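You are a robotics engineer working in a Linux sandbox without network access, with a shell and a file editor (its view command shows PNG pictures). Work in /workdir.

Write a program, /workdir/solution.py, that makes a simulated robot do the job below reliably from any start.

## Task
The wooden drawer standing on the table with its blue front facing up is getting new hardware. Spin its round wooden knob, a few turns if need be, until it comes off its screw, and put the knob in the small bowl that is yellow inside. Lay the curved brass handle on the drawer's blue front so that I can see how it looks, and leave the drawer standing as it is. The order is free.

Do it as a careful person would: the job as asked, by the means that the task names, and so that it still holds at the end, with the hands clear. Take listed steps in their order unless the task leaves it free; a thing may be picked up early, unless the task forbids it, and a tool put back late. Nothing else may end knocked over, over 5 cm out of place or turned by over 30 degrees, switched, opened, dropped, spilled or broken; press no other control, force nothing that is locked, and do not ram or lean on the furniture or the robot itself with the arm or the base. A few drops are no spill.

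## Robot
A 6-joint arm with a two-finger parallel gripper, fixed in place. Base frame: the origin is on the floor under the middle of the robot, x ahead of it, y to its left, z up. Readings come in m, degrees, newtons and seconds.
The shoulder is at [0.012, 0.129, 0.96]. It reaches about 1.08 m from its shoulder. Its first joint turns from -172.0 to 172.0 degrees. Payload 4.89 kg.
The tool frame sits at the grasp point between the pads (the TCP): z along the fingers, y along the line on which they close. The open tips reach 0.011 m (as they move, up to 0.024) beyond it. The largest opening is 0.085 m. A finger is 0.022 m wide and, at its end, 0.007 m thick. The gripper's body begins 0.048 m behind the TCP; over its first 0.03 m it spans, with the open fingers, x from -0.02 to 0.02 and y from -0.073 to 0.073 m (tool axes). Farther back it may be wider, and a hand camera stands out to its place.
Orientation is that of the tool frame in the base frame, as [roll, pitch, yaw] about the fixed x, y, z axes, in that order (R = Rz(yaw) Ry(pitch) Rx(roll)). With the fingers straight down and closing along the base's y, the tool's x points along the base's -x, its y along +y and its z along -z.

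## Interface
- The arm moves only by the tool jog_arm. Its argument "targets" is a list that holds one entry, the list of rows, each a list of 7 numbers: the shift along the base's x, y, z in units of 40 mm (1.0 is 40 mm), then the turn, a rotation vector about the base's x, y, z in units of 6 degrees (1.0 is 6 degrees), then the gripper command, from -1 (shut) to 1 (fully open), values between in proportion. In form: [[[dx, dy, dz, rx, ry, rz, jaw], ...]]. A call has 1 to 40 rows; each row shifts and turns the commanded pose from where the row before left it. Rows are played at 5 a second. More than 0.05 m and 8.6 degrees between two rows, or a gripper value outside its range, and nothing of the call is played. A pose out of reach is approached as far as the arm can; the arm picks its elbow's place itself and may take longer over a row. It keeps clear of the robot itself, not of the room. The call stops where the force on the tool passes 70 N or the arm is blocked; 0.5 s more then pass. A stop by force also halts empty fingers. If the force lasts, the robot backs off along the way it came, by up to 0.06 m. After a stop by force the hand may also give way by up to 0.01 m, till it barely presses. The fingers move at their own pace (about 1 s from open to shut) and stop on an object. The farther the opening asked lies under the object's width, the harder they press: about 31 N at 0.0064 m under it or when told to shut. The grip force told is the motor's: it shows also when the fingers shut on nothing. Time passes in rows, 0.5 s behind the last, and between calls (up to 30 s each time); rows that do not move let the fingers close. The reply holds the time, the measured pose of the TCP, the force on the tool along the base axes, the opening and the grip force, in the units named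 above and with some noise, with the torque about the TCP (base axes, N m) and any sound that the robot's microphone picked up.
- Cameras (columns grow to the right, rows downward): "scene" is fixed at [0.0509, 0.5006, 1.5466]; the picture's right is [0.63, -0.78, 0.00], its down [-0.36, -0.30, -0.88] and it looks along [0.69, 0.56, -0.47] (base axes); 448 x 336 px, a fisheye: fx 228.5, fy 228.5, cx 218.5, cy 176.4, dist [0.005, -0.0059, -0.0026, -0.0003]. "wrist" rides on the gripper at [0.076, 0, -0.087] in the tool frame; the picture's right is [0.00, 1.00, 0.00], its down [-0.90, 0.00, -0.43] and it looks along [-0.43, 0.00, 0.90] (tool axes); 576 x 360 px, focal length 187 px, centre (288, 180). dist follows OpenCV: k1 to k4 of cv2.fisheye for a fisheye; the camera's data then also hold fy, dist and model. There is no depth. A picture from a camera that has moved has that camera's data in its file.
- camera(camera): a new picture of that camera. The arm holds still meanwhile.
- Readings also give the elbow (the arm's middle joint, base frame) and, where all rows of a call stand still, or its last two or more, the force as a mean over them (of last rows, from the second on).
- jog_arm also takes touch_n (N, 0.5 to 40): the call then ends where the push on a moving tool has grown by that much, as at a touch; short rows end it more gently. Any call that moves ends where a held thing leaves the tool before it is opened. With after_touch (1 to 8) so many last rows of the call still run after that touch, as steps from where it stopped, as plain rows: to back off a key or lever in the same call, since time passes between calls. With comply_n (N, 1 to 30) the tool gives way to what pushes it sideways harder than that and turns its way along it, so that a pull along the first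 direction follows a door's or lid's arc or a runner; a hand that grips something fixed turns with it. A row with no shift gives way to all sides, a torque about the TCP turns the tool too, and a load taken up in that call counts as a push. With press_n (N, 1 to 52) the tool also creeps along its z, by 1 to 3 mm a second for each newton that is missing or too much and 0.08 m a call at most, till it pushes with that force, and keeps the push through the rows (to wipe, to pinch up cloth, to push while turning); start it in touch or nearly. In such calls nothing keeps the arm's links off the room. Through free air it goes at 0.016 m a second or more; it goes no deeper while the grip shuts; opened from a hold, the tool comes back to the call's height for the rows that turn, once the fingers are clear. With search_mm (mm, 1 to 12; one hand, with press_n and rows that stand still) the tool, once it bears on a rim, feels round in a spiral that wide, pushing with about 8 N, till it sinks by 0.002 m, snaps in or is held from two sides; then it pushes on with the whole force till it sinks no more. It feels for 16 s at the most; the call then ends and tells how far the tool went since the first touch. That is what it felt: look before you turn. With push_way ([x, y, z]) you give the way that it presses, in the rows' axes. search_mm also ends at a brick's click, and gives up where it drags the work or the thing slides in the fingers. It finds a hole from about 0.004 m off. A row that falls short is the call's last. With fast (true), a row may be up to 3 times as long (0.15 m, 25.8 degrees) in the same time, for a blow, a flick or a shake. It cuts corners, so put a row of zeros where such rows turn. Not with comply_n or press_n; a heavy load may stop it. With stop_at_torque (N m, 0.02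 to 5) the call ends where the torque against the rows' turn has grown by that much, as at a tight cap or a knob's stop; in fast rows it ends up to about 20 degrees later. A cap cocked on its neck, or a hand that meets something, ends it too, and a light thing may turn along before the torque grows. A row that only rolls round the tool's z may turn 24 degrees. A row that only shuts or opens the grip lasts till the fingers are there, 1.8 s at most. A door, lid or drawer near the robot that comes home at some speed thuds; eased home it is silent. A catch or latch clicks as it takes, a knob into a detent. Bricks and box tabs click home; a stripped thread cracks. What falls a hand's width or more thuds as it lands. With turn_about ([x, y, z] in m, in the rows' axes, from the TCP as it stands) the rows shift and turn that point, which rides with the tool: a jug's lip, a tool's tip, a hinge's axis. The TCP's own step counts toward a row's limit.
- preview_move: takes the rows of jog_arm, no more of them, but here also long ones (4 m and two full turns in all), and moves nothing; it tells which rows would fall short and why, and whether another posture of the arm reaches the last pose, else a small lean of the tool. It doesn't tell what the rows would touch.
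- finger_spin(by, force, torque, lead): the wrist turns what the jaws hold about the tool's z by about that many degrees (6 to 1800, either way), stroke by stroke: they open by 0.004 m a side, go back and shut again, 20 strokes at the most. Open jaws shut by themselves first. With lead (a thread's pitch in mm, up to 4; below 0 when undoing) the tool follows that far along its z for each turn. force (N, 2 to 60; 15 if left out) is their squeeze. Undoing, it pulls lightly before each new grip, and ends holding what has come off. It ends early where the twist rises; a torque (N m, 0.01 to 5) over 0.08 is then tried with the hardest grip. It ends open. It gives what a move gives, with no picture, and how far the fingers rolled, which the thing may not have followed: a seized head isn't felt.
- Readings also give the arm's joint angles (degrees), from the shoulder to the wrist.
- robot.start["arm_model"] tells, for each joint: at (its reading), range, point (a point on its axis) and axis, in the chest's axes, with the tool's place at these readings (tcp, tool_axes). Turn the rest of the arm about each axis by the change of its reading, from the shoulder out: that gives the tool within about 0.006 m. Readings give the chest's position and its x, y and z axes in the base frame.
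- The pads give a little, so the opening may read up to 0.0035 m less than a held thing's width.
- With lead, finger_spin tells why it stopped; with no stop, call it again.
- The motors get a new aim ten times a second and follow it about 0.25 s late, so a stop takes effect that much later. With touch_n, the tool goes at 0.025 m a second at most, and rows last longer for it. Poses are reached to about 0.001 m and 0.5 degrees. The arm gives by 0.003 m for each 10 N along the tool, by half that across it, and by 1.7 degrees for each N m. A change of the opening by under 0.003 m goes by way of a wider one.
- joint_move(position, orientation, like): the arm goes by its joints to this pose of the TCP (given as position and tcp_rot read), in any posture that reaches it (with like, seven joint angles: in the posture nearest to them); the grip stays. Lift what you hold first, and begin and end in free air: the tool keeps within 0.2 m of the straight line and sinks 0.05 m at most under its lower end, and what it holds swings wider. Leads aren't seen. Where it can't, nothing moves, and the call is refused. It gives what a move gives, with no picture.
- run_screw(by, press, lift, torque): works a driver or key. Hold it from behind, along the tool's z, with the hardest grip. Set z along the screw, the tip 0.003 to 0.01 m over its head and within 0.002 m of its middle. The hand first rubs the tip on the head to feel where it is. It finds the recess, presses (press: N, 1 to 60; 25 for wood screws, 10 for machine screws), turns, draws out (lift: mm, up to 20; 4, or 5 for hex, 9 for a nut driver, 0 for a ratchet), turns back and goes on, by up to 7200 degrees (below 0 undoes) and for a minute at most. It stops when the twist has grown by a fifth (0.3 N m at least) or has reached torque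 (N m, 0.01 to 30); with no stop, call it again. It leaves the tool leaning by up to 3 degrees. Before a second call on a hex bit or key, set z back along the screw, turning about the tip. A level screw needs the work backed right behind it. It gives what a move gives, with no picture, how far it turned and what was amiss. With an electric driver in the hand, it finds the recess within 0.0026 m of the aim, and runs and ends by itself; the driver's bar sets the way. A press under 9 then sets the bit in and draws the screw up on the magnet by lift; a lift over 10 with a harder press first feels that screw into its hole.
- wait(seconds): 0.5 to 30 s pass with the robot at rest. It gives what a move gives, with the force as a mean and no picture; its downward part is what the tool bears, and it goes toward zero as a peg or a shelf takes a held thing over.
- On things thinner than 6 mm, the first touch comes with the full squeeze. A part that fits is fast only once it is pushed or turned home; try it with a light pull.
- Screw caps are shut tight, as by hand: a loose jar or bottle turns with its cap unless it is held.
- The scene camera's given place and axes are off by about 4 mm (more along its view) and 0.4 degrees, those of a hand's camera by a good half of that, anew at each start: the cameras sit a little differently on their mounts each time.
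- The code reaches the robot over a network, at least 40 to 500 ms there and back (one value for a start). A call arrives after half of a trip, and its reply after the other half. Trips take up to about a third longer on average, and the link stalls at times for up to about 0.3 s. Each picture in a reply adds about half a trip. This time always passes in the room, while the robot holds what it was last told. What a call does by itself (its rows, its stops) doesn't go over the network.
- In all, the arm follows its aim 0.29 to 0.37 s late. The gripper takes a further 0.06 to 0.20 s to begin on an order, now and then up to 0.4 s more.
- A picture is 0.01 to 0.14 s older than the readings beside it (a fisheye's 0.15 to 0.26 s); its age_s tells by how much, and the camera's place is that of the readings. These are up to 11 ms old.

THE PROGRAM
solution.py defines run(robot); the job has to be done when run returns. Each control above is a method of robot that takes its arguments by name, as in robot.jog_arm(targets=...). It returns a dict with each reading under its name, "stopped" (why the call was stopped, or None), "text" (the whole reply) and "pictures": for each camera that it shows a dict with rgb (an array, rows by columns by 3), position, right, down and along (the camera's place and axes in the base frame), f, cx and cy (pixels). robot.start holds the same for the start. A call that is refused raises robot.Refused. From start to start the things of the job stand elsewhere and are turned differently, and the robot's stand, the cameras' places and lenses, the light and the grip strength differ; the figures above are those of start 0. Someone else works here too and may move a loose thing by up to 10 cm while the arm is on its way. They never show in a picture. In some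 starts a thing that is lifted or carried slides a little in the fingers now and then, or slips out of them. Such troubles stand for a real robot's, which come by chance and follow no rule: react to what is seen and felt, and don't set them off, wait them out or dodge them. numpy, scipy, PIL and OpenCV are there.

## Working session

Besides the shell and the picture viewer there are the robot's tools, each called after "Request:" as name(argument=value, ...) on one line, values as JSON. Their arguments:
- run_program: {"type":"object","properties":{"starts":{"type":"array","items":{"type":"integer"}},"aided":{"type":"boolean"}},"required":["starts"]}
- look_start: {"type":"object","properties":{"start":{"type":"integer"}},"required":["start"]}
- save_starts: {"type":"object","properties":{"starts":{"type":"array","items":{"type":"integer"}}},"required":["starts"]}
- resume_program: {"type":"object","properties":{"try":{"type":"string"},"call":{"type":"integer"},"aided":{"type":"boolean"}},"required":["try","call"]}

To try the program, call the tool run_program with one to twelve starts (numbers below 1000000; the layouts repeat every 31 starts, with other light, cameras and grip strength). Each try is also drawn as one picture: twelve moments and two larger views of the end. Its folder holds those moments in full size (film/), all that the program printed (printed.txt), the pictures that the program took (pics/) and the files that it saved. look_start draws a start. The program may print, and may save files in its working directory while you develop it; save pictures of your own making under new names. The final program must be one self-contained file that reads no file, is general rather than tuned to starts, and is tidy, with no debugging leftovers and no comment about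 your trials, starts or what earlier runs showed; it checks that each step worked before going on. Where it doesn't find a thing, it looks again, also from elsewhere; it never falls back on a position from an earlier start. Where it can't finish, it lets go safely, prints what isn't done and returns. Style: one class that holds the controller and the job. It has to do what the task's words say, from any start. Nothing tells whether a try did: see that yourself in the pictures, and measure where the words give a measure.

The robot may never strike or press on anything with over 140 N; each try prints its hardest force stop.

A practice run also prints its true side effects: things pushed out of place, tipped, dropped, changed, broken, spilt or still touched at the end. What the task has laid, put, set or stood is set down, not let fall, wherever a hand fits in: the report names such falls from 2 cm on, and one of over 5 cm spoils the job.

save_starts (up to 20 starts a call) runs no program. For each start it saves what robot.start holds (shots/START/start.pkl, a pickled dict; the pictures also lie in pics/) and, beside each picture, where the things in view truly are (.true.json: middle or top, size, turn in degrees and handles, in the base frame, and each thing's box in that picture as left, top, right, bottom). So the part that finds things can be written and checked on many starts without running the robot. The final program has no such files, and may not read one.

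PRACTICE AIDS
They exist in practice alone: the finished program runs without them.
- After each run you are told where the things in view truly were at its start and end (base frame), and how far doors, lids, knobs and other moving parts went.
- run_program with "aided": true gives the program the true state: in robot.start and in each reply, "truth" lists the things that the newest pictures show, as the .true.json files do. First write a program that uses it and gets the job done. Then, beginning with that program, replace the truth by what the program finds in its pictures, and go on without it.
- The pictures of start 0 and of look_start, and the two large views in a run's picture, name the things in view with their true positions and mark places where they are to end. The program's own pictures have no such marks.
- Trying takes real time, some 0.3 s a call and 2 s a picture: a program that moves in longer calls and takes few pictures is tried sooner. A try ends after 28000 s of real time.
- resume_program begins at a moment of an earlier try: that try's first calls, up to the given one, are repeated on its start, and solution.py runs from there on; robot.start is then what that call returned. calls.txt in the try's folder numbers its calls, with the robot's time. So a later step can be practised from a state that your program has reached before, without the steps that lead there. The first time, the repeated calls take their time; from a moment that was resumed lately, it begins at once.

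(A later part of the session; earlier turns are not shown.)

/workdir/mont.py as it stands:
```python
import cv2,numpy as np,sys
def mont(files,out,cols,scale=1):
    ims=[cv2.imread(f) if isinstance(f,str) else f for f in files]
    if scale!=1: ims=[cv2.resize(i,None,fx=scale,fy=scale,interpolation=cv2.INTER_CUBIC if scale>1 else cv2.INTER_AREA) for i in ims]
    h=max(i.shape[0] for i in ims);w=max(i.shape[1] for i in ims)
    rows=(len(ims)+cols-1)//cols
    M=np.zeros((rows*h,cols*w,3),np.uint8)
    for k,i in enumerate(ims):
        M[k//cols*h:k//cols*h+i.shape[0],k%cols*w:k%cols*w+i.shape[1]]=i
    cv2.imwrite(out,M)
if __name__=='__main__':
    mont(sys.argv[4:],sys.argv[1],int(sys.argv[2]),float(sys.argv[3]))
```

Request:
run_program(starts=[0], aided=true)

```text
start 0: the program ran to its end; ended at 283 s after 70 calls; force stops 0; side effects: none; picture: runs/004_start0/film.png
truly, at the start (base frame, m): dresser drawer middle [0.59, 0.607, 0.864], turned 147.0 degrees; old wooden knob middle [0.59, 0.607, 0.975], turned 147.0 degrees; small bowl middle [0.269, 0.868, 0.783], turned -93.0 degrees; curved brass handle middle [0.777, 0.38, 0.765], turned 154.0 degrees
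truly, at the end (base frame, m): dresser drawer middle [0.59, 0.607, 0.864], turned 147.0 degrees; old wooden knob middle [0.271, 0.871, 0.782], turned 170.0 degrees; small bowl middle [0.269, 0.868, 0.783], turned -93.0 degrees; curved brass handle middle [0.583, 0.594, 0.965], turned 147.0 degrees; cross screwdriver middle [0.813, 0.672, 0.775], turned -35.0 degrees; empty sleeve middle [0.557, 0.871, 0.761], its own corners [[0.593, 0.789, 0.762], [0.646, 0.866, 0.763], [0.524, 0.951, 0.761], [0.471, 0.875, 0.763]], 100% lying open; machine screw middle [0.786, 0.837, 0.763], turned 53.0 degrees; machine screw middle [0.762, 0.86, 0.763], turned 25.0 degrees
9, 0.868, 0.783], -93.0, 0), ('curved brass handle', [0.581, 0.598, 1.026], 147.0, 9)]
GO [0.5748 0.5835 1.    ] clock: 275.2 | position: [0.5756, 0.582, 1.0012] | tcp_rot: [-180.0, -0.2, 147.0] | contact_force: [0.3, -0.6, -1.0] | wrist_torque: [0.03, 0.0, -0.02] | grip_width: 0.0096 | grip_force: 30.5 | joint angles: [38.5, 40.5, 0.0, 55.4, 95.8, 89.8, 71.5] STOP None
PIC p [('dresser drawer', [0.59, 0.607, 0.864], 147.0, 0), ('old wooden knob', [0.271, 0.871, 0.782], 170.0, 0), ('small bowl', [0.269, 0.868, 0.783], -93.0, 0), ('curved brass handle', [0.584, 0.593, 0.978], 147.0, 9)]
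GO [0.5748 0.5835 0.975 ] clock: 278.4 | position: [0.575, 0.5829, 0.9912] | tcp_rot: [-180.0, -0.1, 147.0] | contact_force: [0.0, 0.5, 0.5] | wrist_torque: [-0.01, -0.05, 0.0] | grip_width: 0.0096 | grip_force: 31.0 | joint angles: [38.6, 40.7, 0.0, 56.5, 97.2, 89.9, 71.6] | stopped in row 12: the force on the tool changed by as much as was asked; the commanded pose now lies on the row's line, as far along as the tool got STOP stopped in row 12: the force on the tool changed by as much as was asked; the commanded pose now lies on the row's line, as far along as the tool got
WAIT clock: 279.6 | position: [0.575, 0.5829, 0.9913] | tcp_rot: [-180.0, -0.1, 147.0] | contact_force: [-0.8, -0.9, 0.0] | mean force: [-0.28, 0.1, 0.34] | wrist_torque: [-0.01, 0.0, -0.02] | grip_width: 0.0096 | grip_force: 30.7 | joint angles: [38.6, 40.7, 0.0, 56.5, 97.2, 89.8, 71.6] STOP None
PIC p [('dresser drawer', [0.59, 0.607, 0.864], 147.0, 0), ('old wooden knob', [0.271, 0.871, 0.782], 170.0, 0), ('small bowl', [0.269, 0.868, 0.783], -93.0, 0), ('curved brass handle', [0.583, 0.594, 0.968], 147.0, 9)]
GRIP 0.02 clock: 281.2 | position: [0.575, 0.5829, 0.9912] | tcp_rot: [-179.9, 0.3, 147.0] | contact_force: [-0.8, 0.2, -0.7] | mean force: [-0.03, -0.06, -0.08] | wrist_torque: [-0.02, 0.0, -0.02] | grip_width: 0.0203 | grip_force: 0.0 | joint angles: [38.7, 40.8, 0.0, 56.4, 97.1, 90.3, 71.8] STOP None
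GO [0.5748 0.5835 1.06  ] clock: 282.5 | position: [0.575, 0.5831, 1.061] | tcp_rot: [179.9, -0.1, 147.0] | contact_force: [0.1, -0.2, 0.4] | wrist_torque: [-0.01, 0.0, 0.0] | grip_width: 0.0203 | grip_force: 0.0 | joint angles: [38.6, 40.2, 0.0, 47.0, 87.3, 89.8, 71.6] STOP None
PIC p [('dresser drawer', [0.59, 0.607, 0.864], 147.0, 0), ('old wooden knob', [0.271, 0.871, 0.782], 170.0, 0), ('small bowl', [0.269, 0.868, 0.783], -93.0, 0), ('curved brass handle', [0.583, 0.594, 0.965], 147.0, 0)]
```

```bash
cd /workdir; sed -e 's/joint angles: \[[^]]*\]//' -e "s/('dresser drawer', \[0.59, 0.607, 0.864\], 147.0, 0),//" -e "s/('small bowl', \[0.269, 0.868, 0.783\], -93.0, 0),//" runs/004_start0/printed.txt | cut -c1-700 | sed -n 9,60p; python3 mont.py v/a.png 4 0.8 $(ls runs/004_start0/pics/*wrist.png | tail -n +2)
```

```text
GRIP 0.0 clock: 7.1 | position: [0.3802, 0.2613, 1.118] | tcp_rot: [180.0, 0.0, 180.0] | contact_force: [-0.4, -0.1, -0.4] | mean force: [-0.06, 0.05, -0.04] | wrist_torque: [0.0, 0.0, -0.02] | grip_width: 0.0 | grip_force: 22.6 |  STOP None
PIC g [ ('old wooden knob', [0.59, 0.607, 0.975], 147.0, 0),  ('curved brass handle', [0.777, 0.38, 0.765], 154.0, 0)]
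GRIP 0.06 clock: 9.1 | position: [0.3802, 0.2614, 1.118] | tcp_rot: [180.0, 0.0, 180.0] | contact_force: [0.3, 1.0, 0.5] | mean force: [-0.11, 0.1, -0.16] | wrist_torque: [0.0, -0.02, -0.04] | grip_width: 0.0601 | grip_force: 0.1 |  STOP None
GO [0.59  0.607 1.05 ] clock: 12.7 | position: [0.5906, 0.6087, 1.0502] | tcp_rot: [-179.9, -0.2, -135.3] | contact_force: [-0.8, 0.5, 0.0] | wrist_torque: [0.0, 0.02, 0.03] | grip_width: 0.0601 | grip_force: 0.0 |  STOP None
WAIT clock: 13.8 | position: [0.5906, 0.6084, 1.0501] | tcp_rot: [-180.0, -0.1, -135.3] | contact_force: [1.0, 0.3, 1.0] | mean force: [0.04, 0.15, 0.07] | wrist_torque: [-0.01, -0.03, 0.02] | grip_width: 0.0601 | grip_force: 0.0 |  STOP None
GO [0.59  0.607 1.05 ] clock: 14.8 | position: [0.5905, 0.6068, 1.0499] | tcp_rot: [-180.0, -0.1, -134.8] | contact_force: [0.6, -0.5, 0.1] | wrist_torque: [-0.01, -0.03, 0.02] | grip_width: 0.0601 | grip_force: 0.1 |  STOP None
PIC k2 [ ('old wooden knob', [0.59, 0.607, 0.975], 147.0, 0),  ('curved brass handle', [0.777, 0.38, 0.765], 154.0, 0)]
GO [0.59  0.607 0.992] clock: 18.2 | position: [0.5904, 0.6053, 0.9921] | tcp_rot: [180.0, 0.3, -134.8] | contact_force: [-0.1, -0.1, -0.2] | wrist_torque: [0.0, 0.01, -0.02] | grip_width: 0.0601 | grip_force: 0.2 |  STOP None
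WAIT clock: 19.4 | position: [0.5903, 0.6052, 0.9922] | tcp_rot: [180.0, 0.3, -134.8] | contact_force: [-0.5, -0.7, -0.4] | mean force: [-0.02, -0.18, -0.1] | wrist_torque: [0.01, 0.05, -0.03] | grip_width: 0.0601 | grip_force: 0.3 |  STOP None
PIC k3 [ ('old wooden knob', [0.59, 0.607, 0.975], 147.0, 0),  ('curved brass handle', [0.777, 0.38, 0.765], 154.0, 0)]
SPIN clock: 89.2 | position: [0.5902, 0.6063, 0.9951] | tcp_rot: [179.7, 0.6, 14.4] | contact_force: [-0.6, 0.3, -0.4] | mean force: [-0.04, 0.12, 0.0] | wrist_torque: [0.0, -0.02, -0.04] | grip_width: 0.048 | grip_force: 0.0 |  | fingers rolled: -870.0 | strokes: 6 STOP None
dict_keys(['stopped', 'text', 'clock', 'position', 'tcp_rot', 'contact_force', 'mean force', 'wrist_torque', 'grip_width', 'grip_force', 'joint angles', 'elbow', 'chest position', 'chest axes', 'fingers rolled', 'strokes', 'truth', 'pictures'])
PIC spin [('dresser drawer', [0.59, 0.606, 0.864], 147.0, 0), ('old wooden knob', [0.59, 0.606, 0.977], -64.0, 0),  ('curved brass handle', [0.777, 0.38, 0.765], 154.0, 0)]
SPIN clock: 154.1 | position: [0.5906, 0.6063, 0.9973] | tcp_rot: [-179.8, 0.0, 14.5] | contact_force: [0.0, -0.2, 0.0] | mean force: [-0.04, 0.02, -0.06] | wrist_torque: [0.03, 0.0, 0.0] | grip_width: 0.048 | grip_force: 0.2 |  | fingers rolled: -720.0 | strokes: 5 STOP None
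dict_keys(['stopped', 'text', 'clock', 'position', 'tcp_rot', 'contact_force', 'mean force', 'wrist_torque', 'grip_width', 'grip_force', 'joint angles', 'elbow', 'chest position', 'chest axes', 'fingers rolled', 'strokes', 'truth', 'pictures'])
PIC spin [('dresser drawer', [0.59, 0.606, 0.864], 147.0, 0), ('old wooden knob', [0.59, 0.606, 0.978], -64.0, 0),  ('curved brass handle', [0.777, 0.38, 0.765], 154.0, 0)]
SPIN clock: 216.9 | position: [0.5896, 0.6066, 1.0037] | tcp_rot: [179.3, 0.2, 14.9] | contact_force: [0.6, -0.1, 0.7] | wrist_torque: [0.01, 0.02, -0.02] | grip_width: 0.032 | grip_force: 31.3 |  | fingers rolled: -720.0 | strokes: 5 | stopped: it has come off its thread and is still held STOP it has come off its thread and is still held
dict_keys(['stopped', 'text', 'clock', 'position', 'tcp_rot', 'contact_force', 'wrist_torque', 'grip_width', 'grip_force', 'joint angles', 'elbow', 'chest position', 'chest axes', 'fingers rolled', 'strokes', 'truth', 'pictures'])
PIC spin [ ('old wooden knob', [0.59, 0.607, 0.985], -64.0, 0),  ('curved brass handle', [0.777, 0.38, 0.765], 154.0, 0)]
GRIP 0 clock: 218.1 | position: [0.5896, 0.6066, 1.0037] | tcp_rot: [179.3, 0.2, 14.9] | contact_force: [-0.7, -0.3, 0.2] | mean force: [0.26, -0.27, -0.51] | wrist_torque: [0.02, 0.01, -0.01] | grip_width: 0.032 | grip_force: 31.1 |  STOP None
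PIC held [ ('old wooden knob', [0.59, 0.607, 0.985], -64.0, 0),  ('curved brass handle', [0.777, 0.38, 0.765], 154.0, 0)]
GO [0.59  0.607 1.05 ] clock: 223.5 | position: [0.5894, 0.6062, 1.0493] | tcp_rot: [-179.9, -0.3, -134.7] | contact_force: [0.4, -0.2, 0.4] | wrist_torque: [0.04, -0.06, 0.01] | grip_width: 0.032 | grip_force: 31.3 |  STOP None
WAIT clock: 225.2 | position: [0.5895, 0.6062, 1.0493] | tcp_rot: [-179.9, -0.3, -134.6] | contact_force: [-0.3, 0.5, -0.4] | mean force: [0.22, 0.04, -0.13] | wrist_torque: [0.0, -0.01, -0.02] | grip_width: 0.032 | grip_force: 31.3 |  STOP None
PIC held [ ('old wooden knob', [0.589, 0.606, 1.031], 147.0, 1),  ('curved brass handle', [0.777, 0.38, 0.765], 154.0, 0)]
GO [0.269 0.868 0.97 ] clock: 229.2 | position: [0.2696, 0.868, 0.9699] | tcp_rot: [179.8, 10.4, -110.1] | contact_force: [-0.3, -0.3, 0.6] | wrist_torque: [0.0, -0.04, 0.01] | grip_width: 0.032 | grip_force: 31.0 |  STOP None
PIC b1 [ ('old wooden knob', [0.27, 0.87, 0.952], 171.0, 10),  ('curved brass handle', [0.777, 0.38, 0.765], 154.0, 0)]
GO [0.269 0.868 0.87 ] clock: 231.0 | position: [0.2693, 0.8699, 0.8696] | tcp_rot: [179.7, 10.1, -110.1] | contact_force: [0.0, -0.2, -0.8] | wrist_torque: [0.0, -0.03, -0.02] | grip_width: 0.032 | grip_force: 30.4 |  STOP None
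PIC b2 [ ('old wooden knob', [0.27, 0.873, 0.851], 171.0, 10),  ('curved brass handle', [0.777, 0.38, 0.765], 154.0, 0)]
GO [0.269 0.868 0.82 ] clock: 232.4 | position: [0.2683, 0.8679, 0.8192] | tcp_rot: [-179.8, 9.8, -110.0] | contact_force: [0.7, -0.1, 0.1] | wrist_torque: [-0.01, 0.02, 0.01] | grip_width: 0.032 | grip_force: 30.3 |  STOP None
PIC b2 [ ('old wooden knob', [0.269, 0.87, 0.801], 170.0, 11),  ('curved brass handle', [0.777, 0.38, 0.765], 154.0, 0)]
GO [0.269 0.868 0.785] clock: 237.8 | position: [0.2681, 0.8672, 0.8014] | tcp_rot: [-179.8, 9.8, -110.0] | contact_force: [0.2, 0.5, 0.8] | wrist_torque: [0.02, -0.02, -0.01] | grip_width: 0.032 | grip_force: 30.8 |  | stopped in row 23: the force on the tool changed by as much as was asked; the commanded pose now lies on the row's line, as far along as the tool got STOP stopped in row 23: the force on the tool changed by as much as was asked; the commanded pose now lies on the row's line, as far along as the tool got
WAIT clock: 238.9 | position: [0.2674, 0.8669, 0.8014] | tcp_rot: [-179.8, 9.8, -110.0] | contact_force: [-0.7, -0.1, 0.6] | mean force: [0.0, 0.16, -0.05] | wrist_torque: [0.01, 0.01, -0.02] | grip_width: 0.032 | grip_force: 31.0 |  STOP None
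PIC b3 [ ('old wooden knob', [0.269, 0.869, 0.783], 170.0, 11),  ('curved brass handle', [0.777, 0.38, 0.765], 154.0, 0)]
GRIP 0.045 clock: 240.5 | position: [0.2675, 0.8669, 0.8014] | tcp_rot: [-179.8, 9.8, -110.0] | contact_force: [-0.2, 0.6, -0.1] | mean force: [-0.06, 0.05, -0.09] | wrist_torque: [0.0, -0.01, -0.01] | grip_width: 0.045 | grip_force: 0.0 |  STOP None
PIC b4 [ ('old wooden knob', [0.271, 0.871, 0.782], 170.0, 0),  ('curved brass handle', [0.777, 0.38, 0.765], 154.0, 0)]
GO [0.269 0.868 0.9  ] clock: 242.3 | position: [0.2697, 0.8686, 0.8994] | tcp_rot: [179.7, 10.2, -110.1] | contact_force: [-0.1, 0.4, -0.3] | wrist_torque: [0.02, 0.0, 0.01] | grip_width: 0.045 | grip_force: 0.0 |  STOP None
PIC b5 [ ('old wooden knob', [0.271, 0.871, 0.782], 170.0, 0),  ('curved brass handle', [0.777, 0.38, 0.765], 154.0, 0)]
GO [0.2421 0.7812 1.05  ] clock: 244.5 | position: [0.2437, 0.7797, 1.0514] | tcp_rot: [-179.9, 10.2, -110.0] | contact_force: [-0.1, 0.2, 0.4] | wrist_torque: [0.03, 0.03, -0.01] | grip_width: 0.045 | grip_force: 0.2 |  STOP None
GO [0.59  0.607 1.05 ] clock: 247.9 | position: [0.5874, 0.6087, 1.05] | tcp_rot: [179.9, -0.2, -134.9] | contact_force: [0.1, 0.7, 0.9] | wrist_torque: [0.06, 0.04, -0.02] | grip_width: 0.045 | grip_force: 0.0 |  STOP None
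PIC screw [ ('old wooden knob', [0.271, 0.871, 0.782], 170.0, 0),  ('curved brass handle', [0.777, 0.38, 0.765], 154.0, 0)]
GO [0.7698 0.3652 1.05  ] clock: 251.1 | position: [0.7697, 0.3649, 1.0485] | tcp_rot: [180.0, -0.2, 153.9] | contact_force: [0.6, -0.4, -0.3] | wrist_torque: [0.0, 0.0, -0.04] | grip_width: 0.045 | grip_force: 0.0 |  STOP None
GRIP 0.03 clock: 252.2 | position: [0.7695, 0.3651, 1.0484] | tcp_rot: [180.0, -0.1, 153.9] | contact_force: [0.7, -0.5, 0.2] | mean force: [-0.19, -0.14, 0.2] | wrist_torque: [0.01, 0.0, 0.01] | grip_width: 0.0298 | grip_force: 0.0 |  STOP None
GO [0.7698 0.3652 0.82  ] clock: 254.6 | position: [0.7687, 0.363, 0.8201] | tcp_rot: [-179.9, -0.1, 153.9] | contact_force: [0.6, -0.6, -0.3] | wrist_torque: [-0.02, 0.0, -0.01] | grip_width: 0.0298 | grip_force: 0.1 |  STOP None
PIC h [ ('old wooden knob', [0.271, 0.871, 0.782], 170.0, 0),  ('curved brass handle', [0.777, 0.38, 0.765], 154.0, 0)]
GO [0.7698 0.3652 0.8   ] clock: 255.8 | position: [0.7706, 0.3658, 0.8003] | tcp_rot: [-179.9, -0.1, 153.9] | contact_force: [-0.4, -0.3, -1.3] | wrist_torque: [0.0, -0.01, -0.01] | grip_width: 0.0298 | grip_force: 0.0 |  STOP None
GO [0.7698 0.3652 0.775 ] clock: 260.2 | position: [0.7718, 0.3666, 0.7834] | tcp_rot: [-179.8, 0.3, 153.9] | contact_force: [0.2, 0.3, 0.0] | wrist_torque: [0.0, 0.03, -0.02] | grip_width: 0.0298 | grip_force: 0.4 |  | stopped in row 19: the force on the tool changed by as much as was asked; the commanded pose now lies on the row's line, as far along as the tool got STOP stopped in row 19: the force on the tool changed by as much as was asked; the commanded pose now lies on the row's line, as far along as the tool got
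WAIT clock: 261.4 | position: [0.7717, 0.3667, 0.7835] | tcp_rot: [-179.7, 0.3, 153.9] | contact_force: [-0.1, 0.2, -0.3] | mean force: [0.05, -0.09, 0.29] | wrist_torque: [0.02, 0.02, 0.0] | grip_width: 0.0298 | grip_force: 0.1 |  STOP None
PIC h [ ('old wooden knob', [0.271, 0.871, 0.782], 170.0, 0),  ('curved brass handle', [0.777, 0.38, 0.765], 154.0, 0)]
GO [0.7698 0.3652 0.7855] clock: 263.1 | position: [0.769, 0.3657, 0.7863] | tcp_rot: [179.7, 0.1, 154.3] | contact_force: [0.3, -0.1, -0.5] | wrist_torque: [0.01, 0.01, -0.02] | grip_width: 0.0298 | grip_force: 0.1 |  STOP None
GRIP 0 clock: 264.7 | position: [0.769, 0.3658, 0.7863] | tcp_rot: [179.7, 0.1, 154.3] | contact_force: [0.9, 0.4, 0.0] | mean force: [0.09, 0.13, -0.07] | wrist_torque: [-0.03, -0.03, -0.02] | grip_width: 0.0096 | grip_force: 30.7 |  STOP None
PIC h [ ('old wooden knob', [0.271, 0.871, 0.782], 170.0, 0),  ('curved brass handle', [0.776, 0.378, 0.765], 154.0, 0)]
GO [0.7698 0.3652 0.85  ] clock: 267.1 | position: [0.7692, 0.3639, 0.8489] | tcp_rot: [-179.9, 0.0, 153.9] | contact_force: [0.1, 0.4, -0.8] | wrist_torque: [0.0, -0.02, -0.02] | grip_width: 0.0096 | grip_force: 30.7 |  STOP None
```

View /workdir/v/a.png

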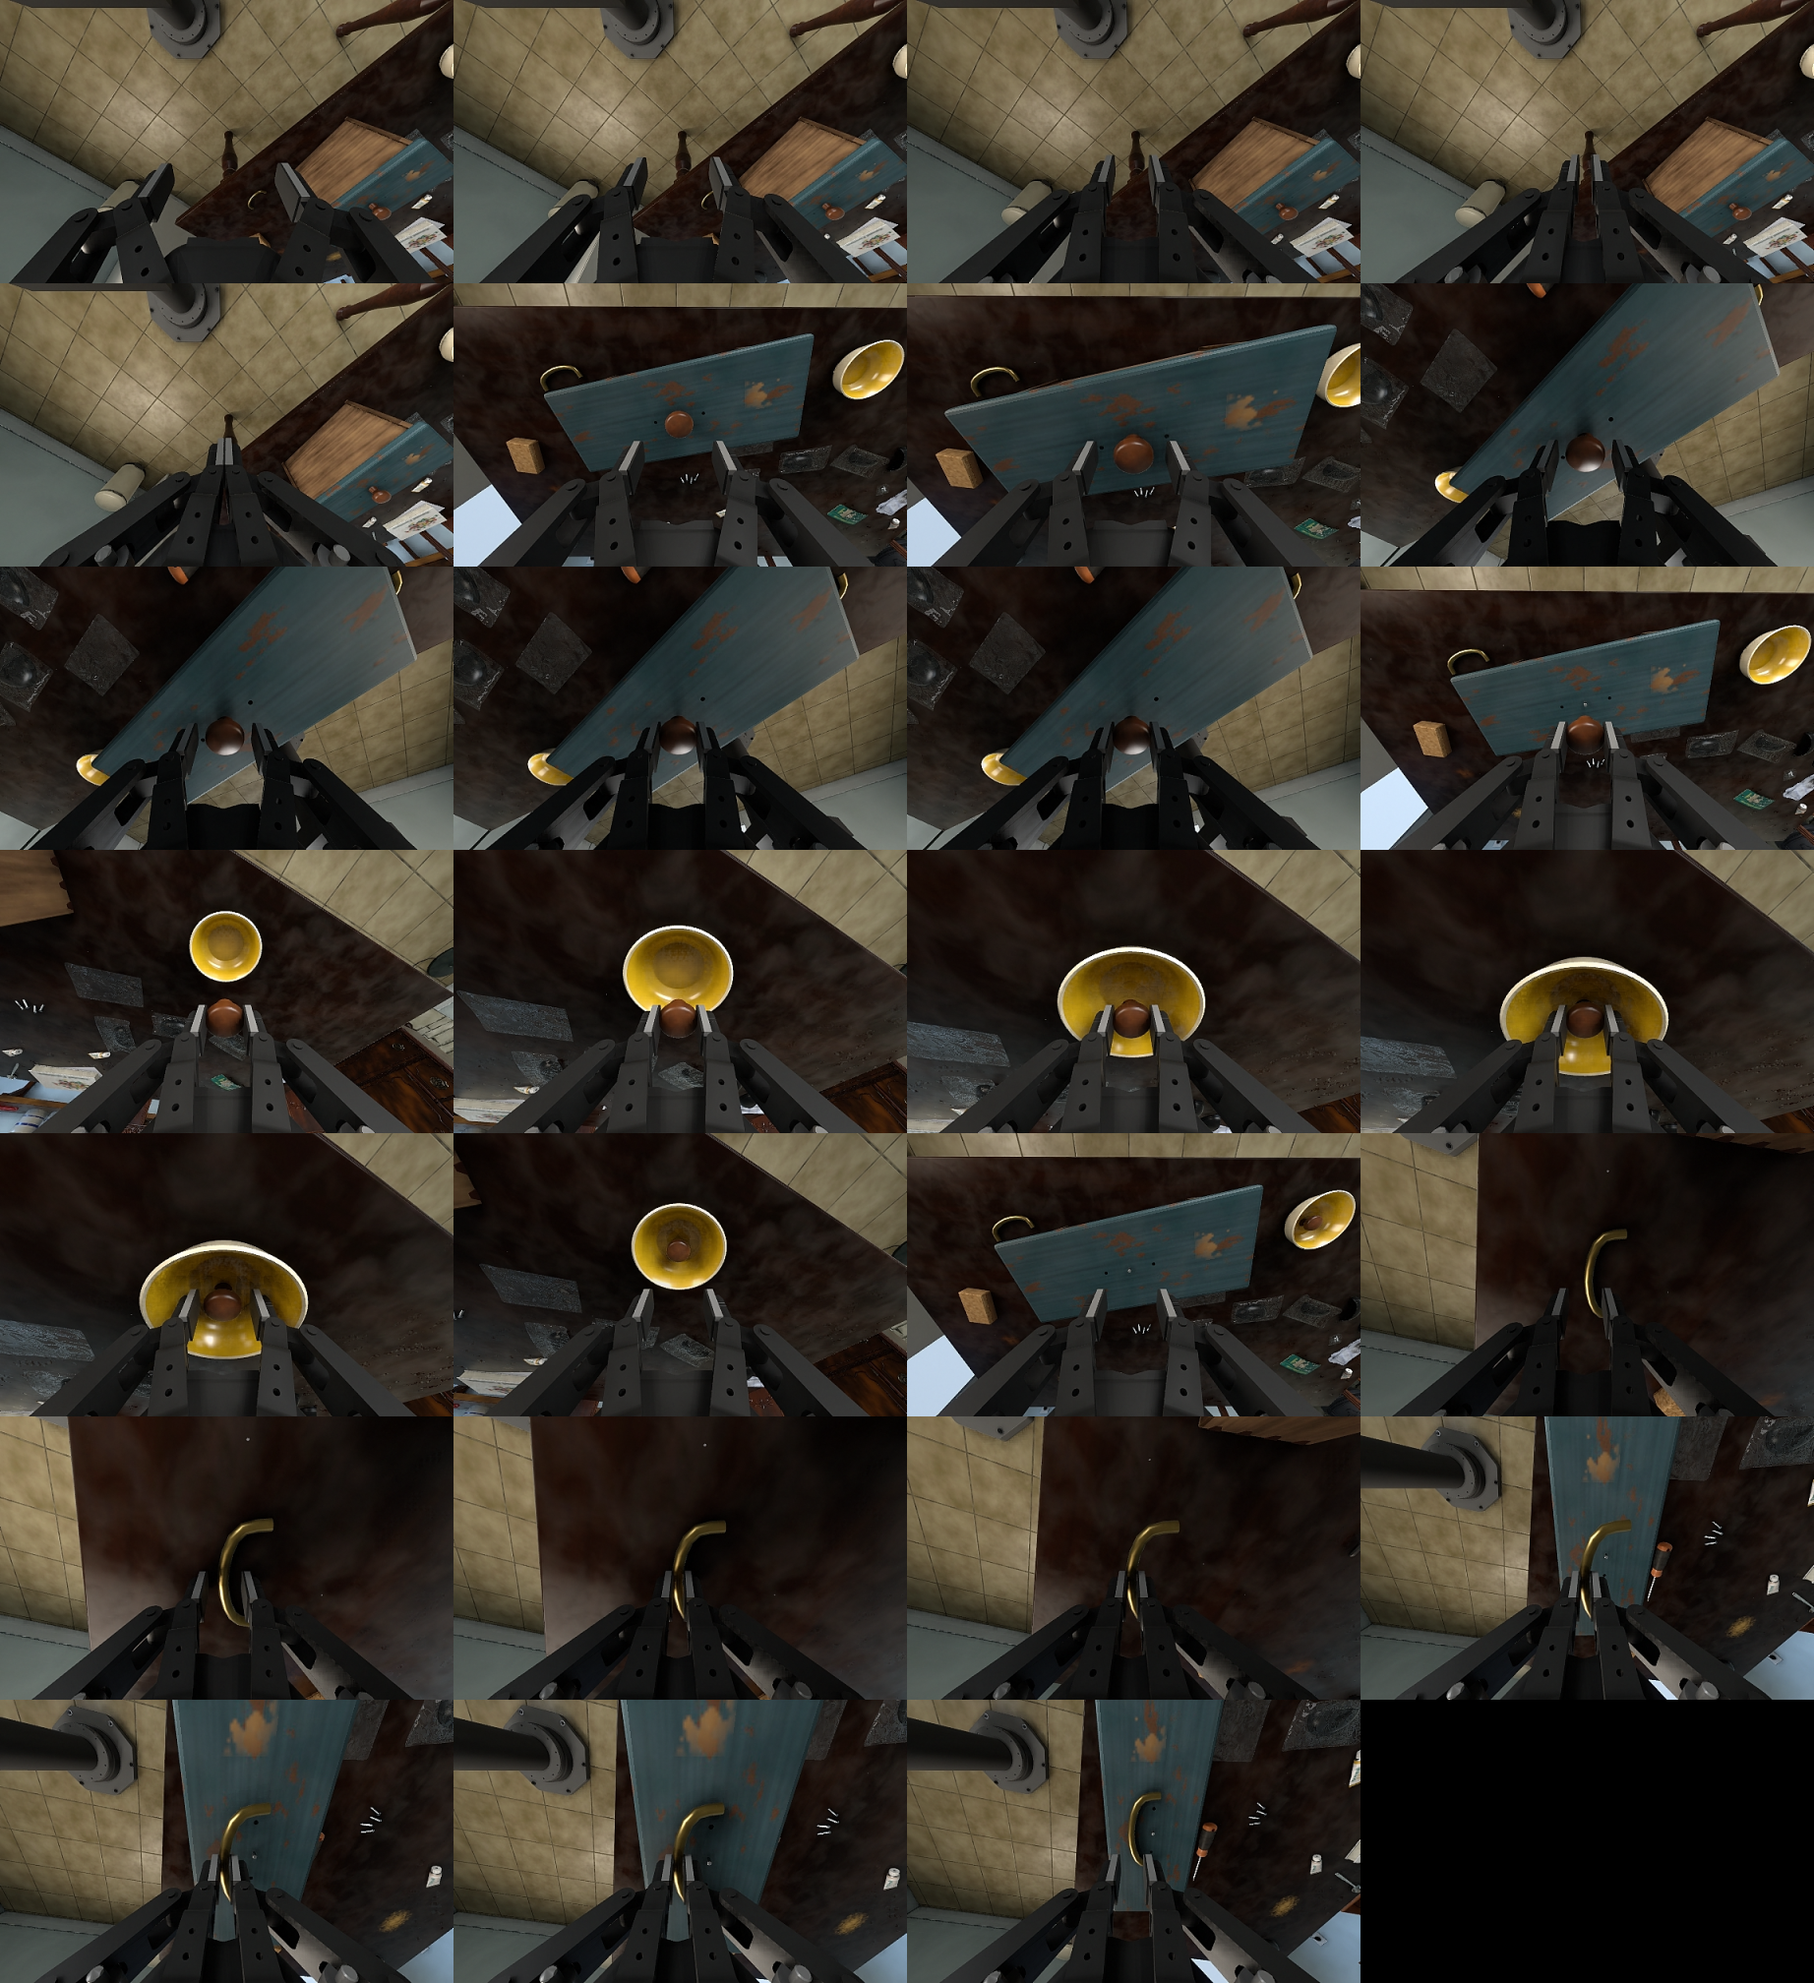

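```bash
cd /workdir; cat > solution.py <<'E'
import numpy as np, pickle
from scipy.spatial.transform import Rotation as Rot
N={'dresser drawer':'drawer','old wooden knob':'knob','small bowl':'bowl','curved brass handle':'handle'}
def wrap(a): return (a+180)%360-180
def rot(lean,az,yaw):
    a=np.radians(az)
    return Rot.from_rotvec(lean*np.array([np.sin(a),-np.cos(a),0]),degrees=True)*Rot.from_euler('z',yaw,degrees=True)*Rot.from_euler('xyz',[180,0,180],degrees=True)
def need(p):
    r=np.sqrt((p[0]-0.06)**2+p[1]**2-0.134**2)
    for l in range(0,60,2):
        s,c=np.sin(np.radians(l)),np.cos(np.radians(l))
        if np.hypot(r-0.242*s-0.1*c,p[2]-0.96+0.242*c-0.1*s)<0.808: return l
    return 60
class C:
    def __init__(s,robot):
        s.r=robot; s.last=robot.start; s.log=[]; s.truth={}; s.upd(robot.start)
        s.p=np.array(robot.start['position']); s.lean=0; s.yaw=0
    def upd(s,rep):
        for t in rep['truth']: s.truth[N.get(t['name'],t['name'])]=t
    def az(s,p): return np.degrees(np.arctan2(p[1],p[0]-0.06))
    def go(s,pts):
        rows=[]
        for p,yaw,lean in pts:
            p=np.array(p,float); lean=max(lean,need(p)); q1=s.az(p)-9; yaw=q1+np.clip(wrap(yaw-q1),-160,160)
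            n=int(max(1,np.ceil(np.linalg.norm(p-s.p)/0.04),np.ceil((abs(yaw-s.yaw)+abs(lean-s.lean))/7)))
            P=[s.p+(p-s.p)*i/n for i in range(n+1)]
            R=[rot(s.lean+(lean-s.lean)*i/n,s.az(P[i]),s.yaw+(yaw-s.yaw)*i/n) for i in range(n+1)]
            rows+=[list((P[i+1]-P[i])/0.04)+list((R[i+1]*R[i].inv()).as_rotvec(degrees=True)/6)+[1.0] for i in range(n)]
            s.p,s.yaw,s.lean=p,yaw,lean
        for i in range(0,len(rows),40):
            s.last=s.r.jog_arm(targets=[rows[i:i+40]]); s.upd(s.last)
            if s.last['stopped'] or 'out of reach' in s.last['text']: print(s.last['text']); raise SystemExit
    def pic(s,name):
        rep=s.r.camera(camera='wrist'); s.upd(rep)
        s.log.append((name,rep['pictures']['wrist'],dict(s.truth),{k:v for k,v in s.last.items() if k not in('pictures','truth')}))
def run(robot):
    c=C(robot)
    try: job(c)
    except SystemExit: pass
    pickle.dump(c.log,open('log.pkl','wb'))
def job(c):
    T=lambda n:np.array(c.truth[n]['centre'])
    at=lambda n,z:[T(n)[0],T(n)[1],z]
    c.go([([0.51,0.51,1.25],45,20)]); c.pic('survey')
    c.go([(at('drawer',1.13),45,10)]); c.pic('dhigh')
    c.go([(at('drawer',1.04),45-80,0)]); c.pic('k1')
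    c.go([(at('drawer',1.04),45+100,0)]); c.pic('k2')
    c.go([(at('drawer',1.06),45,0)])
    m=(T('drawer')+T('bowl'))/2; m[2]=1.06
    c.go([(m,55,0)]); c.pic('bmid')
    c.go([(at('bowl',0.97),65,10)]); c.pic('bhigh')
    m2=(T('drawer')*0.6+T('handle')*0.4); m2[2]=1.06
    c.go([(m,55,0),(at('drawer',1.06),45,0),(m2,30,0),(at('handle',1.04),25,10)]); c.pic('hhigh')
    y=c.truth['handle']['yaw']; y=y if abs(wrap(y-20))<90 else y+180
    c.go([(at('handle',1.04),y,0),(at('handle',0.86),y,0)]); c.pic('hlow')
E
```

```text
(no output)
```

Request:
run_program(starts=[2,3,4,5,6,7,8,9,10,11,12,14], aided=true)

```text
start 2: the program ran to its end; ended at 41 s after 17 calls; force stops 0; side effects: dresser drawer is still touched; picture: runs/005_start2/film.png
truly, at the start (base frame, m): dresser drawer middle [0.657, 0.547, 0.864], turned -12.0 degrees; old wooden knob middle [0.657, 0.547, 0.975], turned -12.0 degrees; small bowl middle [0.336, 0.832, 0.783], turned 150.0 degrees; curved brass handle middle [0.84, 0.375, 0.765], turned 132.0 degrees
truly, at the end (base frame, m): dresser drawer middle [0.657, 0.547, 0.864], turned -12.0 degrees; old wooden knob middle [0.657, 0.547, 0.975], turned -12.0 degrees; small bowl middle [0.336, 0.832, 0.783], turned 150.0 degrees; curved brass handle middle [0.84, 0.375, 0.765], turned 132.0 degrees; sanding block middle [1.061, 0.424, 0.775], turned 35.0 degrees; cross screwdriver middle [0.813, 0.672, 0.775], turned -35.0 degrees

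start 3: the program ran to its end; ended at 38 s after 17 calls; force stops 0; side effects: none; picture: runs/005_start3/film.png
truly, at the start (base frame, m): dresser drawer middle [0.622, 0.622, 0.864], turned -45.0 degrees; old wooden knob middle [0.622, 0.622, 0.975], turned -45.0 degrees; small bowl middle [0.271, 0.875, 0.783], turned 57.0 degrees; curved brass handle middle [0.837, 0.422, 0.765], turned 104.0 degrees
truly, at the end (base frame, m): dresser drawer middle [0.622, 0.622, 0.864], turned -45.0 degrees; old wooden knob middle [0.622, 0.622, 0.975], turned -45.0 degrees; small bowl middle [0.271, 0.875, 0.783], turned 57.0 degrees; curved brass handle middle [0.837, 0.422, 0.765], turned 104.0 degrees; sanding block middle [1.061, 0.424, 0.775], turned 35.0 degrees; cross screwdriver middle [0.813, 0.672, 0.775], turned -35.0 degrees

start 4: the program ran to its end; ended at 38 s after 17 calls; force stops 0; side effects: none; picture: runs/005_start4/film.png
truly, at the start (base frame, m): dresser drawer middle [0.721, 0.495, 0.864], turned -57.0 degrees; old wooden knob middle [0.721, 0.495, 0.975], turned -57.0 degrees; small bowl middle [0.256, 0.926, 0.783], turned 74.0 degrees; curved brass handle middle [0.888, 0.317, 0.765], turned -98.0 degrees
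truly, at the end (base frame, m): dresser drawer middle [0.721, 0.495, 0.864], turned -57.0 degrees; old wooden knob middle [0.721, 0.495, 0.975], turned -57.0 degrees; small bowl middle [0.256, 0.926, 0.783], turned 74.0 degrees; curved brass handle middle [0.888, 0.317, 0.765], turned -98.0 degrees; sanding block middle [1.06, 0.425, 0.775], turned 35.0 degrees

start 5: the program ran to its end; ended at 37 s after 17 calls; force stops 0; side effects: none; picture: runs/005_start5/film.png
truly, at the start (base frame, m): dresser drawer middle [0.602, 0.486, 0.864], turned -134.0 degrees; old wooden knob middle [0.602, 0.486, 0.975], turned -134.0 degrees; small bowl middle [0.218, 0.906, 0.783], turned -4.0 degrees; curved brass handle middle [0.711, 0.364, 0.765], turned 105.0 degrees
truly, at the end (base frame, m): dresser drawer middle [0.602, 0.486, 0.864], turned -134.0 degrees; curved brass handle middle [0.711, 0.364, 0.765], turned 105.0 degrees; sanding block middle [0.99, 0.425, 0.775], turned 35.0 degrees; cross screwdriver middle [0.742, 0.672, 0.775], turned -35.0 degrees

start 6: the program ran to its end; ended at 33 s after 17 calls; force stops 0; side effects: none; picture: runs/005_start6/film.png
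truly, at the start (base frame, m): dresser drawer middle [0.546, 0.594, 0.864], turned -26.0 degrees; old wooden knob middle [0.546, 0.594, 0.975], turned -26.0 degrees; small bowl middle [0.163, 0.948, 0.783], turned 127.0 degrees; curved brass handle middle [0.756, 0.342, 0.765], turned -95.0 degrees
truly, at the end (base frame, m): dresser drawer middle [0.546, 0.594, 0.864], turned -26.0 degrees; curved brass handle middle [0.756, 0.342, 0.765], turned -95.0 degrees; sanding block middle [1.025, 0.46, 0.775], turned 35.0 degrees

start 7: the program ran to its end; ended at 32 s after 17 calls; force stops 0; side effects: none; picture: runs/005_start7/film.png
truly, at the start (base frame, m): dresser drawer middle [0.587, 0.587, 0.864], turned -45.0 degrees; old wooden knob middle [0.587, 0.587, 0.975], turned -45.0 degrees; small bowl middle [0.281, 0.737, 0.783], turned 173.0 degrees; curved brass handle middle [0.808, 0.455, 0.765], turned 99.0 degrees
truly, at the end (base frame, m): dresser drawer middle [0.587, 0.587, 0.864], turned -45.0 degrees; small bowl middle [0.281, 0.737, 0.783], turned 173.0 degrees; curved brass handle middle [0.808, 0.455, 0.765], turned 99.0 degrees; cross screwdriver middle [0.778, 0.636, 0.775], turned -35.0 degrees; sanding block middle [1.025, 0.389, 0.775], turned 35.0 degrees

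start 8: the program ran to its end; ended at 37 s after 17 calls; force stops 0; side effects: none; picture: runs/005_start8/film.png
truly, at the start (base frame, m): dresser drawer middle [0.622, 0.527, 0.864], turned -74.0 degrees; old wooden knob middle [0.622, 0.527, 0.975], turned -74.0 degrees; small bowl middle [0.349, 0.946, 0.783], turned 98.0 degrees; curved brass handle middle [0.916, 0.218, 0.765], turned 55.0 degrees
truly, at the end (base frame, m): dresser drawer middle [0.622, 0.527, 0.864], turned -74.0 degrees; old wooden knob middle [0.622, 0.527, 0.975], turned -74.0 degrees; small bowl middle [0.349, 0.946, 0.783], turned 98.0 degrees; curved brass handle middle [0.916, 0.218, 0.765], turned 55.0 degrees; sanding block middle [1.096, 0.389, 0.775], turned 35.0 degrees; cross screwdriver middle [0.849, 0.636, 0.775], turned -35.0 degrees

start 9: the program ran to its end; ended at 36 s after 17 calls; force stops 0; side effects: none; picture: runs/005_start9/film.png
truly, at the start (base frame, m): dresser drawer middle [0.613, 0.487, 0.864], turned 71.0 degrees; old wooden knob middle [0.613, 0.487, 0.975], turned 71.0 degrees; small bowl middle [0.319, 0.696, 0.783], turned -5.0 degrees; curved brass handle middle [0.798, 0.38, 0.765], turned 55.0 degrees
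truly, at the end (base frame, m): dresser drawer middle [0.613, 0.487, 0.864], turned 71.0 degrees; old wooden knob middle [0.613, 0.487, 0.975], turned 71.0 degrees; small bowl middle [0.319, 0.696, 0.783], turned -5.0 degrees; curved brass handle middle [0.798, 0.38, 0.765], turned 55.0 degrees; sanding block middle [1.025, 0.389, 0.775], turned 35.0 degrees; cross screwdriver middle [0.778, 0.636, 0.775], turned -35.0 degrees; machine screw middle [0.769, 0.8, 0.763], turned 67.0 degrees

start 10: the program ran to its end; ended at 33 s after 17 calls; force stops 0; side effects: none; picture: runs/005_start10/film.png
truly, at the start (base frame, m): dresser drawer middle [0.611, 0.571, 0.864], turned 124.0 degrees; small bowl middle [0.419, 0.795, 0.783], turned 116.0 degrees; curved brass handle middle [0.813, 0.283, 0.765], turned -70.0 degrees
truly, at the end (base frame, m): dresser drawer middle [0.611, 0.571, 0.864], turned 124.0 degrees; small bowl middle [0.419, 0.795, 0.783], turned 116.0 degrees; curved brass handle middle [0.813, 0.283, 0.765], turned -70.0 degrees; sanding block middle [1.061, 0.424, 0.775], turned 35.0 degrees

start 11: the program ran to its end; ended at 37 s after 17 calls; force stops 0; side effects: none; picture: runs/005_start11/film.png
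truly, at the start (base frame, m): dresser drawer middle [0.471, 0.733, 0.864], turned 148.0 degrees; old wooden knob middle [0.471, 0.733, 0.975], turned 148.0 degrees; small bowl middle [0.301, 0.964, 0.783], turned -111.0 degrees; curved brass handle middle [0.744, 0.473, 0.765], turned -49.0 degrees
truly, at the end (base frame, m): dresser drawer middle [0.471, 0.733, 0.864], turned 148.0 degrees; old wooden knob middle [0.471, 0.733, 0.975], turned 148.0 degrees; small bowl middle [0.301, 0.964, 0.783], turned -111.0 degrees; curved brass handle middle [0.744, 0.473, 0.765], turned -49.0 degrees; cross screwdriver middle [0.778, 0.707, 0.775], turned -35.0 degrees; sanding block middle [1.025, 0.46, 0.775], turned 35.0 degrees

start 12: the program ran to its end; ended at 37 s after 17 calls; force stops 0; side effects: none; picture: runs/005_start12/film.png
truly, at the start (base frame, m): dresser drawer middle [0.628, 0.564, 0.864], turned -73.0 degrees; small bowl middle [0.346, 0.952, 0.783], turned -131.0 degrees; curved brass handle middle [0.847, 0.416, 0.765], turned -180.0 degrees
truly, at the end (base frame, m): dresser drawer middle [0.628, 0.564, 0.864], turned -73.0 degrees; small bowl middle [0.346, 0.952, 0.783], turned -131.0 degrees; curved brass handle middle [0.847, 0.416, 0.765], turned -180.0 degrees; sanding block middle [1.061, 0.424, 0.775], turned 35.0 degrees; cross screwdriver middle [0.813, 0.672, 0.775], turned -35.0 degrees

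start 14: the program ran to its end; ended at 34 s after 17 calls; force stops 0; side effects: none; picture: runs/005_start14/film.png
truly, at the start (base frame, m): dresser drawer middle [0.624, 0.573, 0.864], turned -30.0 degrees; old wooden knob middle [0.624, 0.573, 0.975], turned -30.0 degrees; small bowl middle [0.442, 0.781, 0.783], turned 100.0 degrees; curved brass handle middle [0.92, 0.375, 0.765], turned 76.0 degrees
truly, at the end (base frame, m): dresser drawer middle [0.624, 0.573, 0.864], turned -30.0 degrees; old wooden knob middle [0.624, 0.573, 0.975], turned -30.0 degrees; small bowl middle [0.442, 0.781, 0.783], turned 100.0 degrees; curved brass handle middle [0.92, 0.375, 0.765], turned 76.0 degrees; sanding block middle [1.096, 0.389, 0.775], turned 35.0 degrees; cross screwdriver middle [0.849, 0.636, 0.775], turned -35.0 degrees
```

```bash
cd /workdir; python3 -c "
import pickle,glob,numpy as np
from mont import mont
S=[2,3,4,5,6,7,8,9,10,11,12,14]
L={s:{n:(c,t,l) for n,c,t,l in pickle.load(open(f'runs/005_start{s}/log.pkl','rb'))} for s in S}
print(L[2]['hlow'][2]['text'])
for n in ['survey','k2','hlow','hhigh']:
    mont([L[s][n][0]['rgb'][...,::-1] for s in S],f'v/{n}.png',3)
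"; ls runs/005_start2/film
```

```text
clock: 39.5
position: [0.8397, 0.3758, 0.8601]
tcp_rot: [180.0, -0.2, 132.0]
contact_force: [-0.2, -0.9, 0.4]
wrist_torque: [0.1, 0.04, 0.07]
grip_width: 0.0852
grip_force: 0.2
joint angles: [16.8, 60.3, 0.0, 39.7, 99.9, 89.8, 64.8]
elbow: [0.4065, 0.1112, 1.1738]
joints allow a turn about the tool's z of: [110.0, -240.0]
chest position: [-0.0001, -0.0, 0.9598]
chest axes: [[1.0, 0.0, 0.0], [0.0, 1.0, 0.0], [0.0, 0.0, 1.0]]
00_0s.png
01_6s.png
02_6s.png
03_17s.png
04_17s.png
05_25s.png
06_25s.png
07_34s.png
08_34s.png
09_40s.png
10_40s.png
11_41s.png
```

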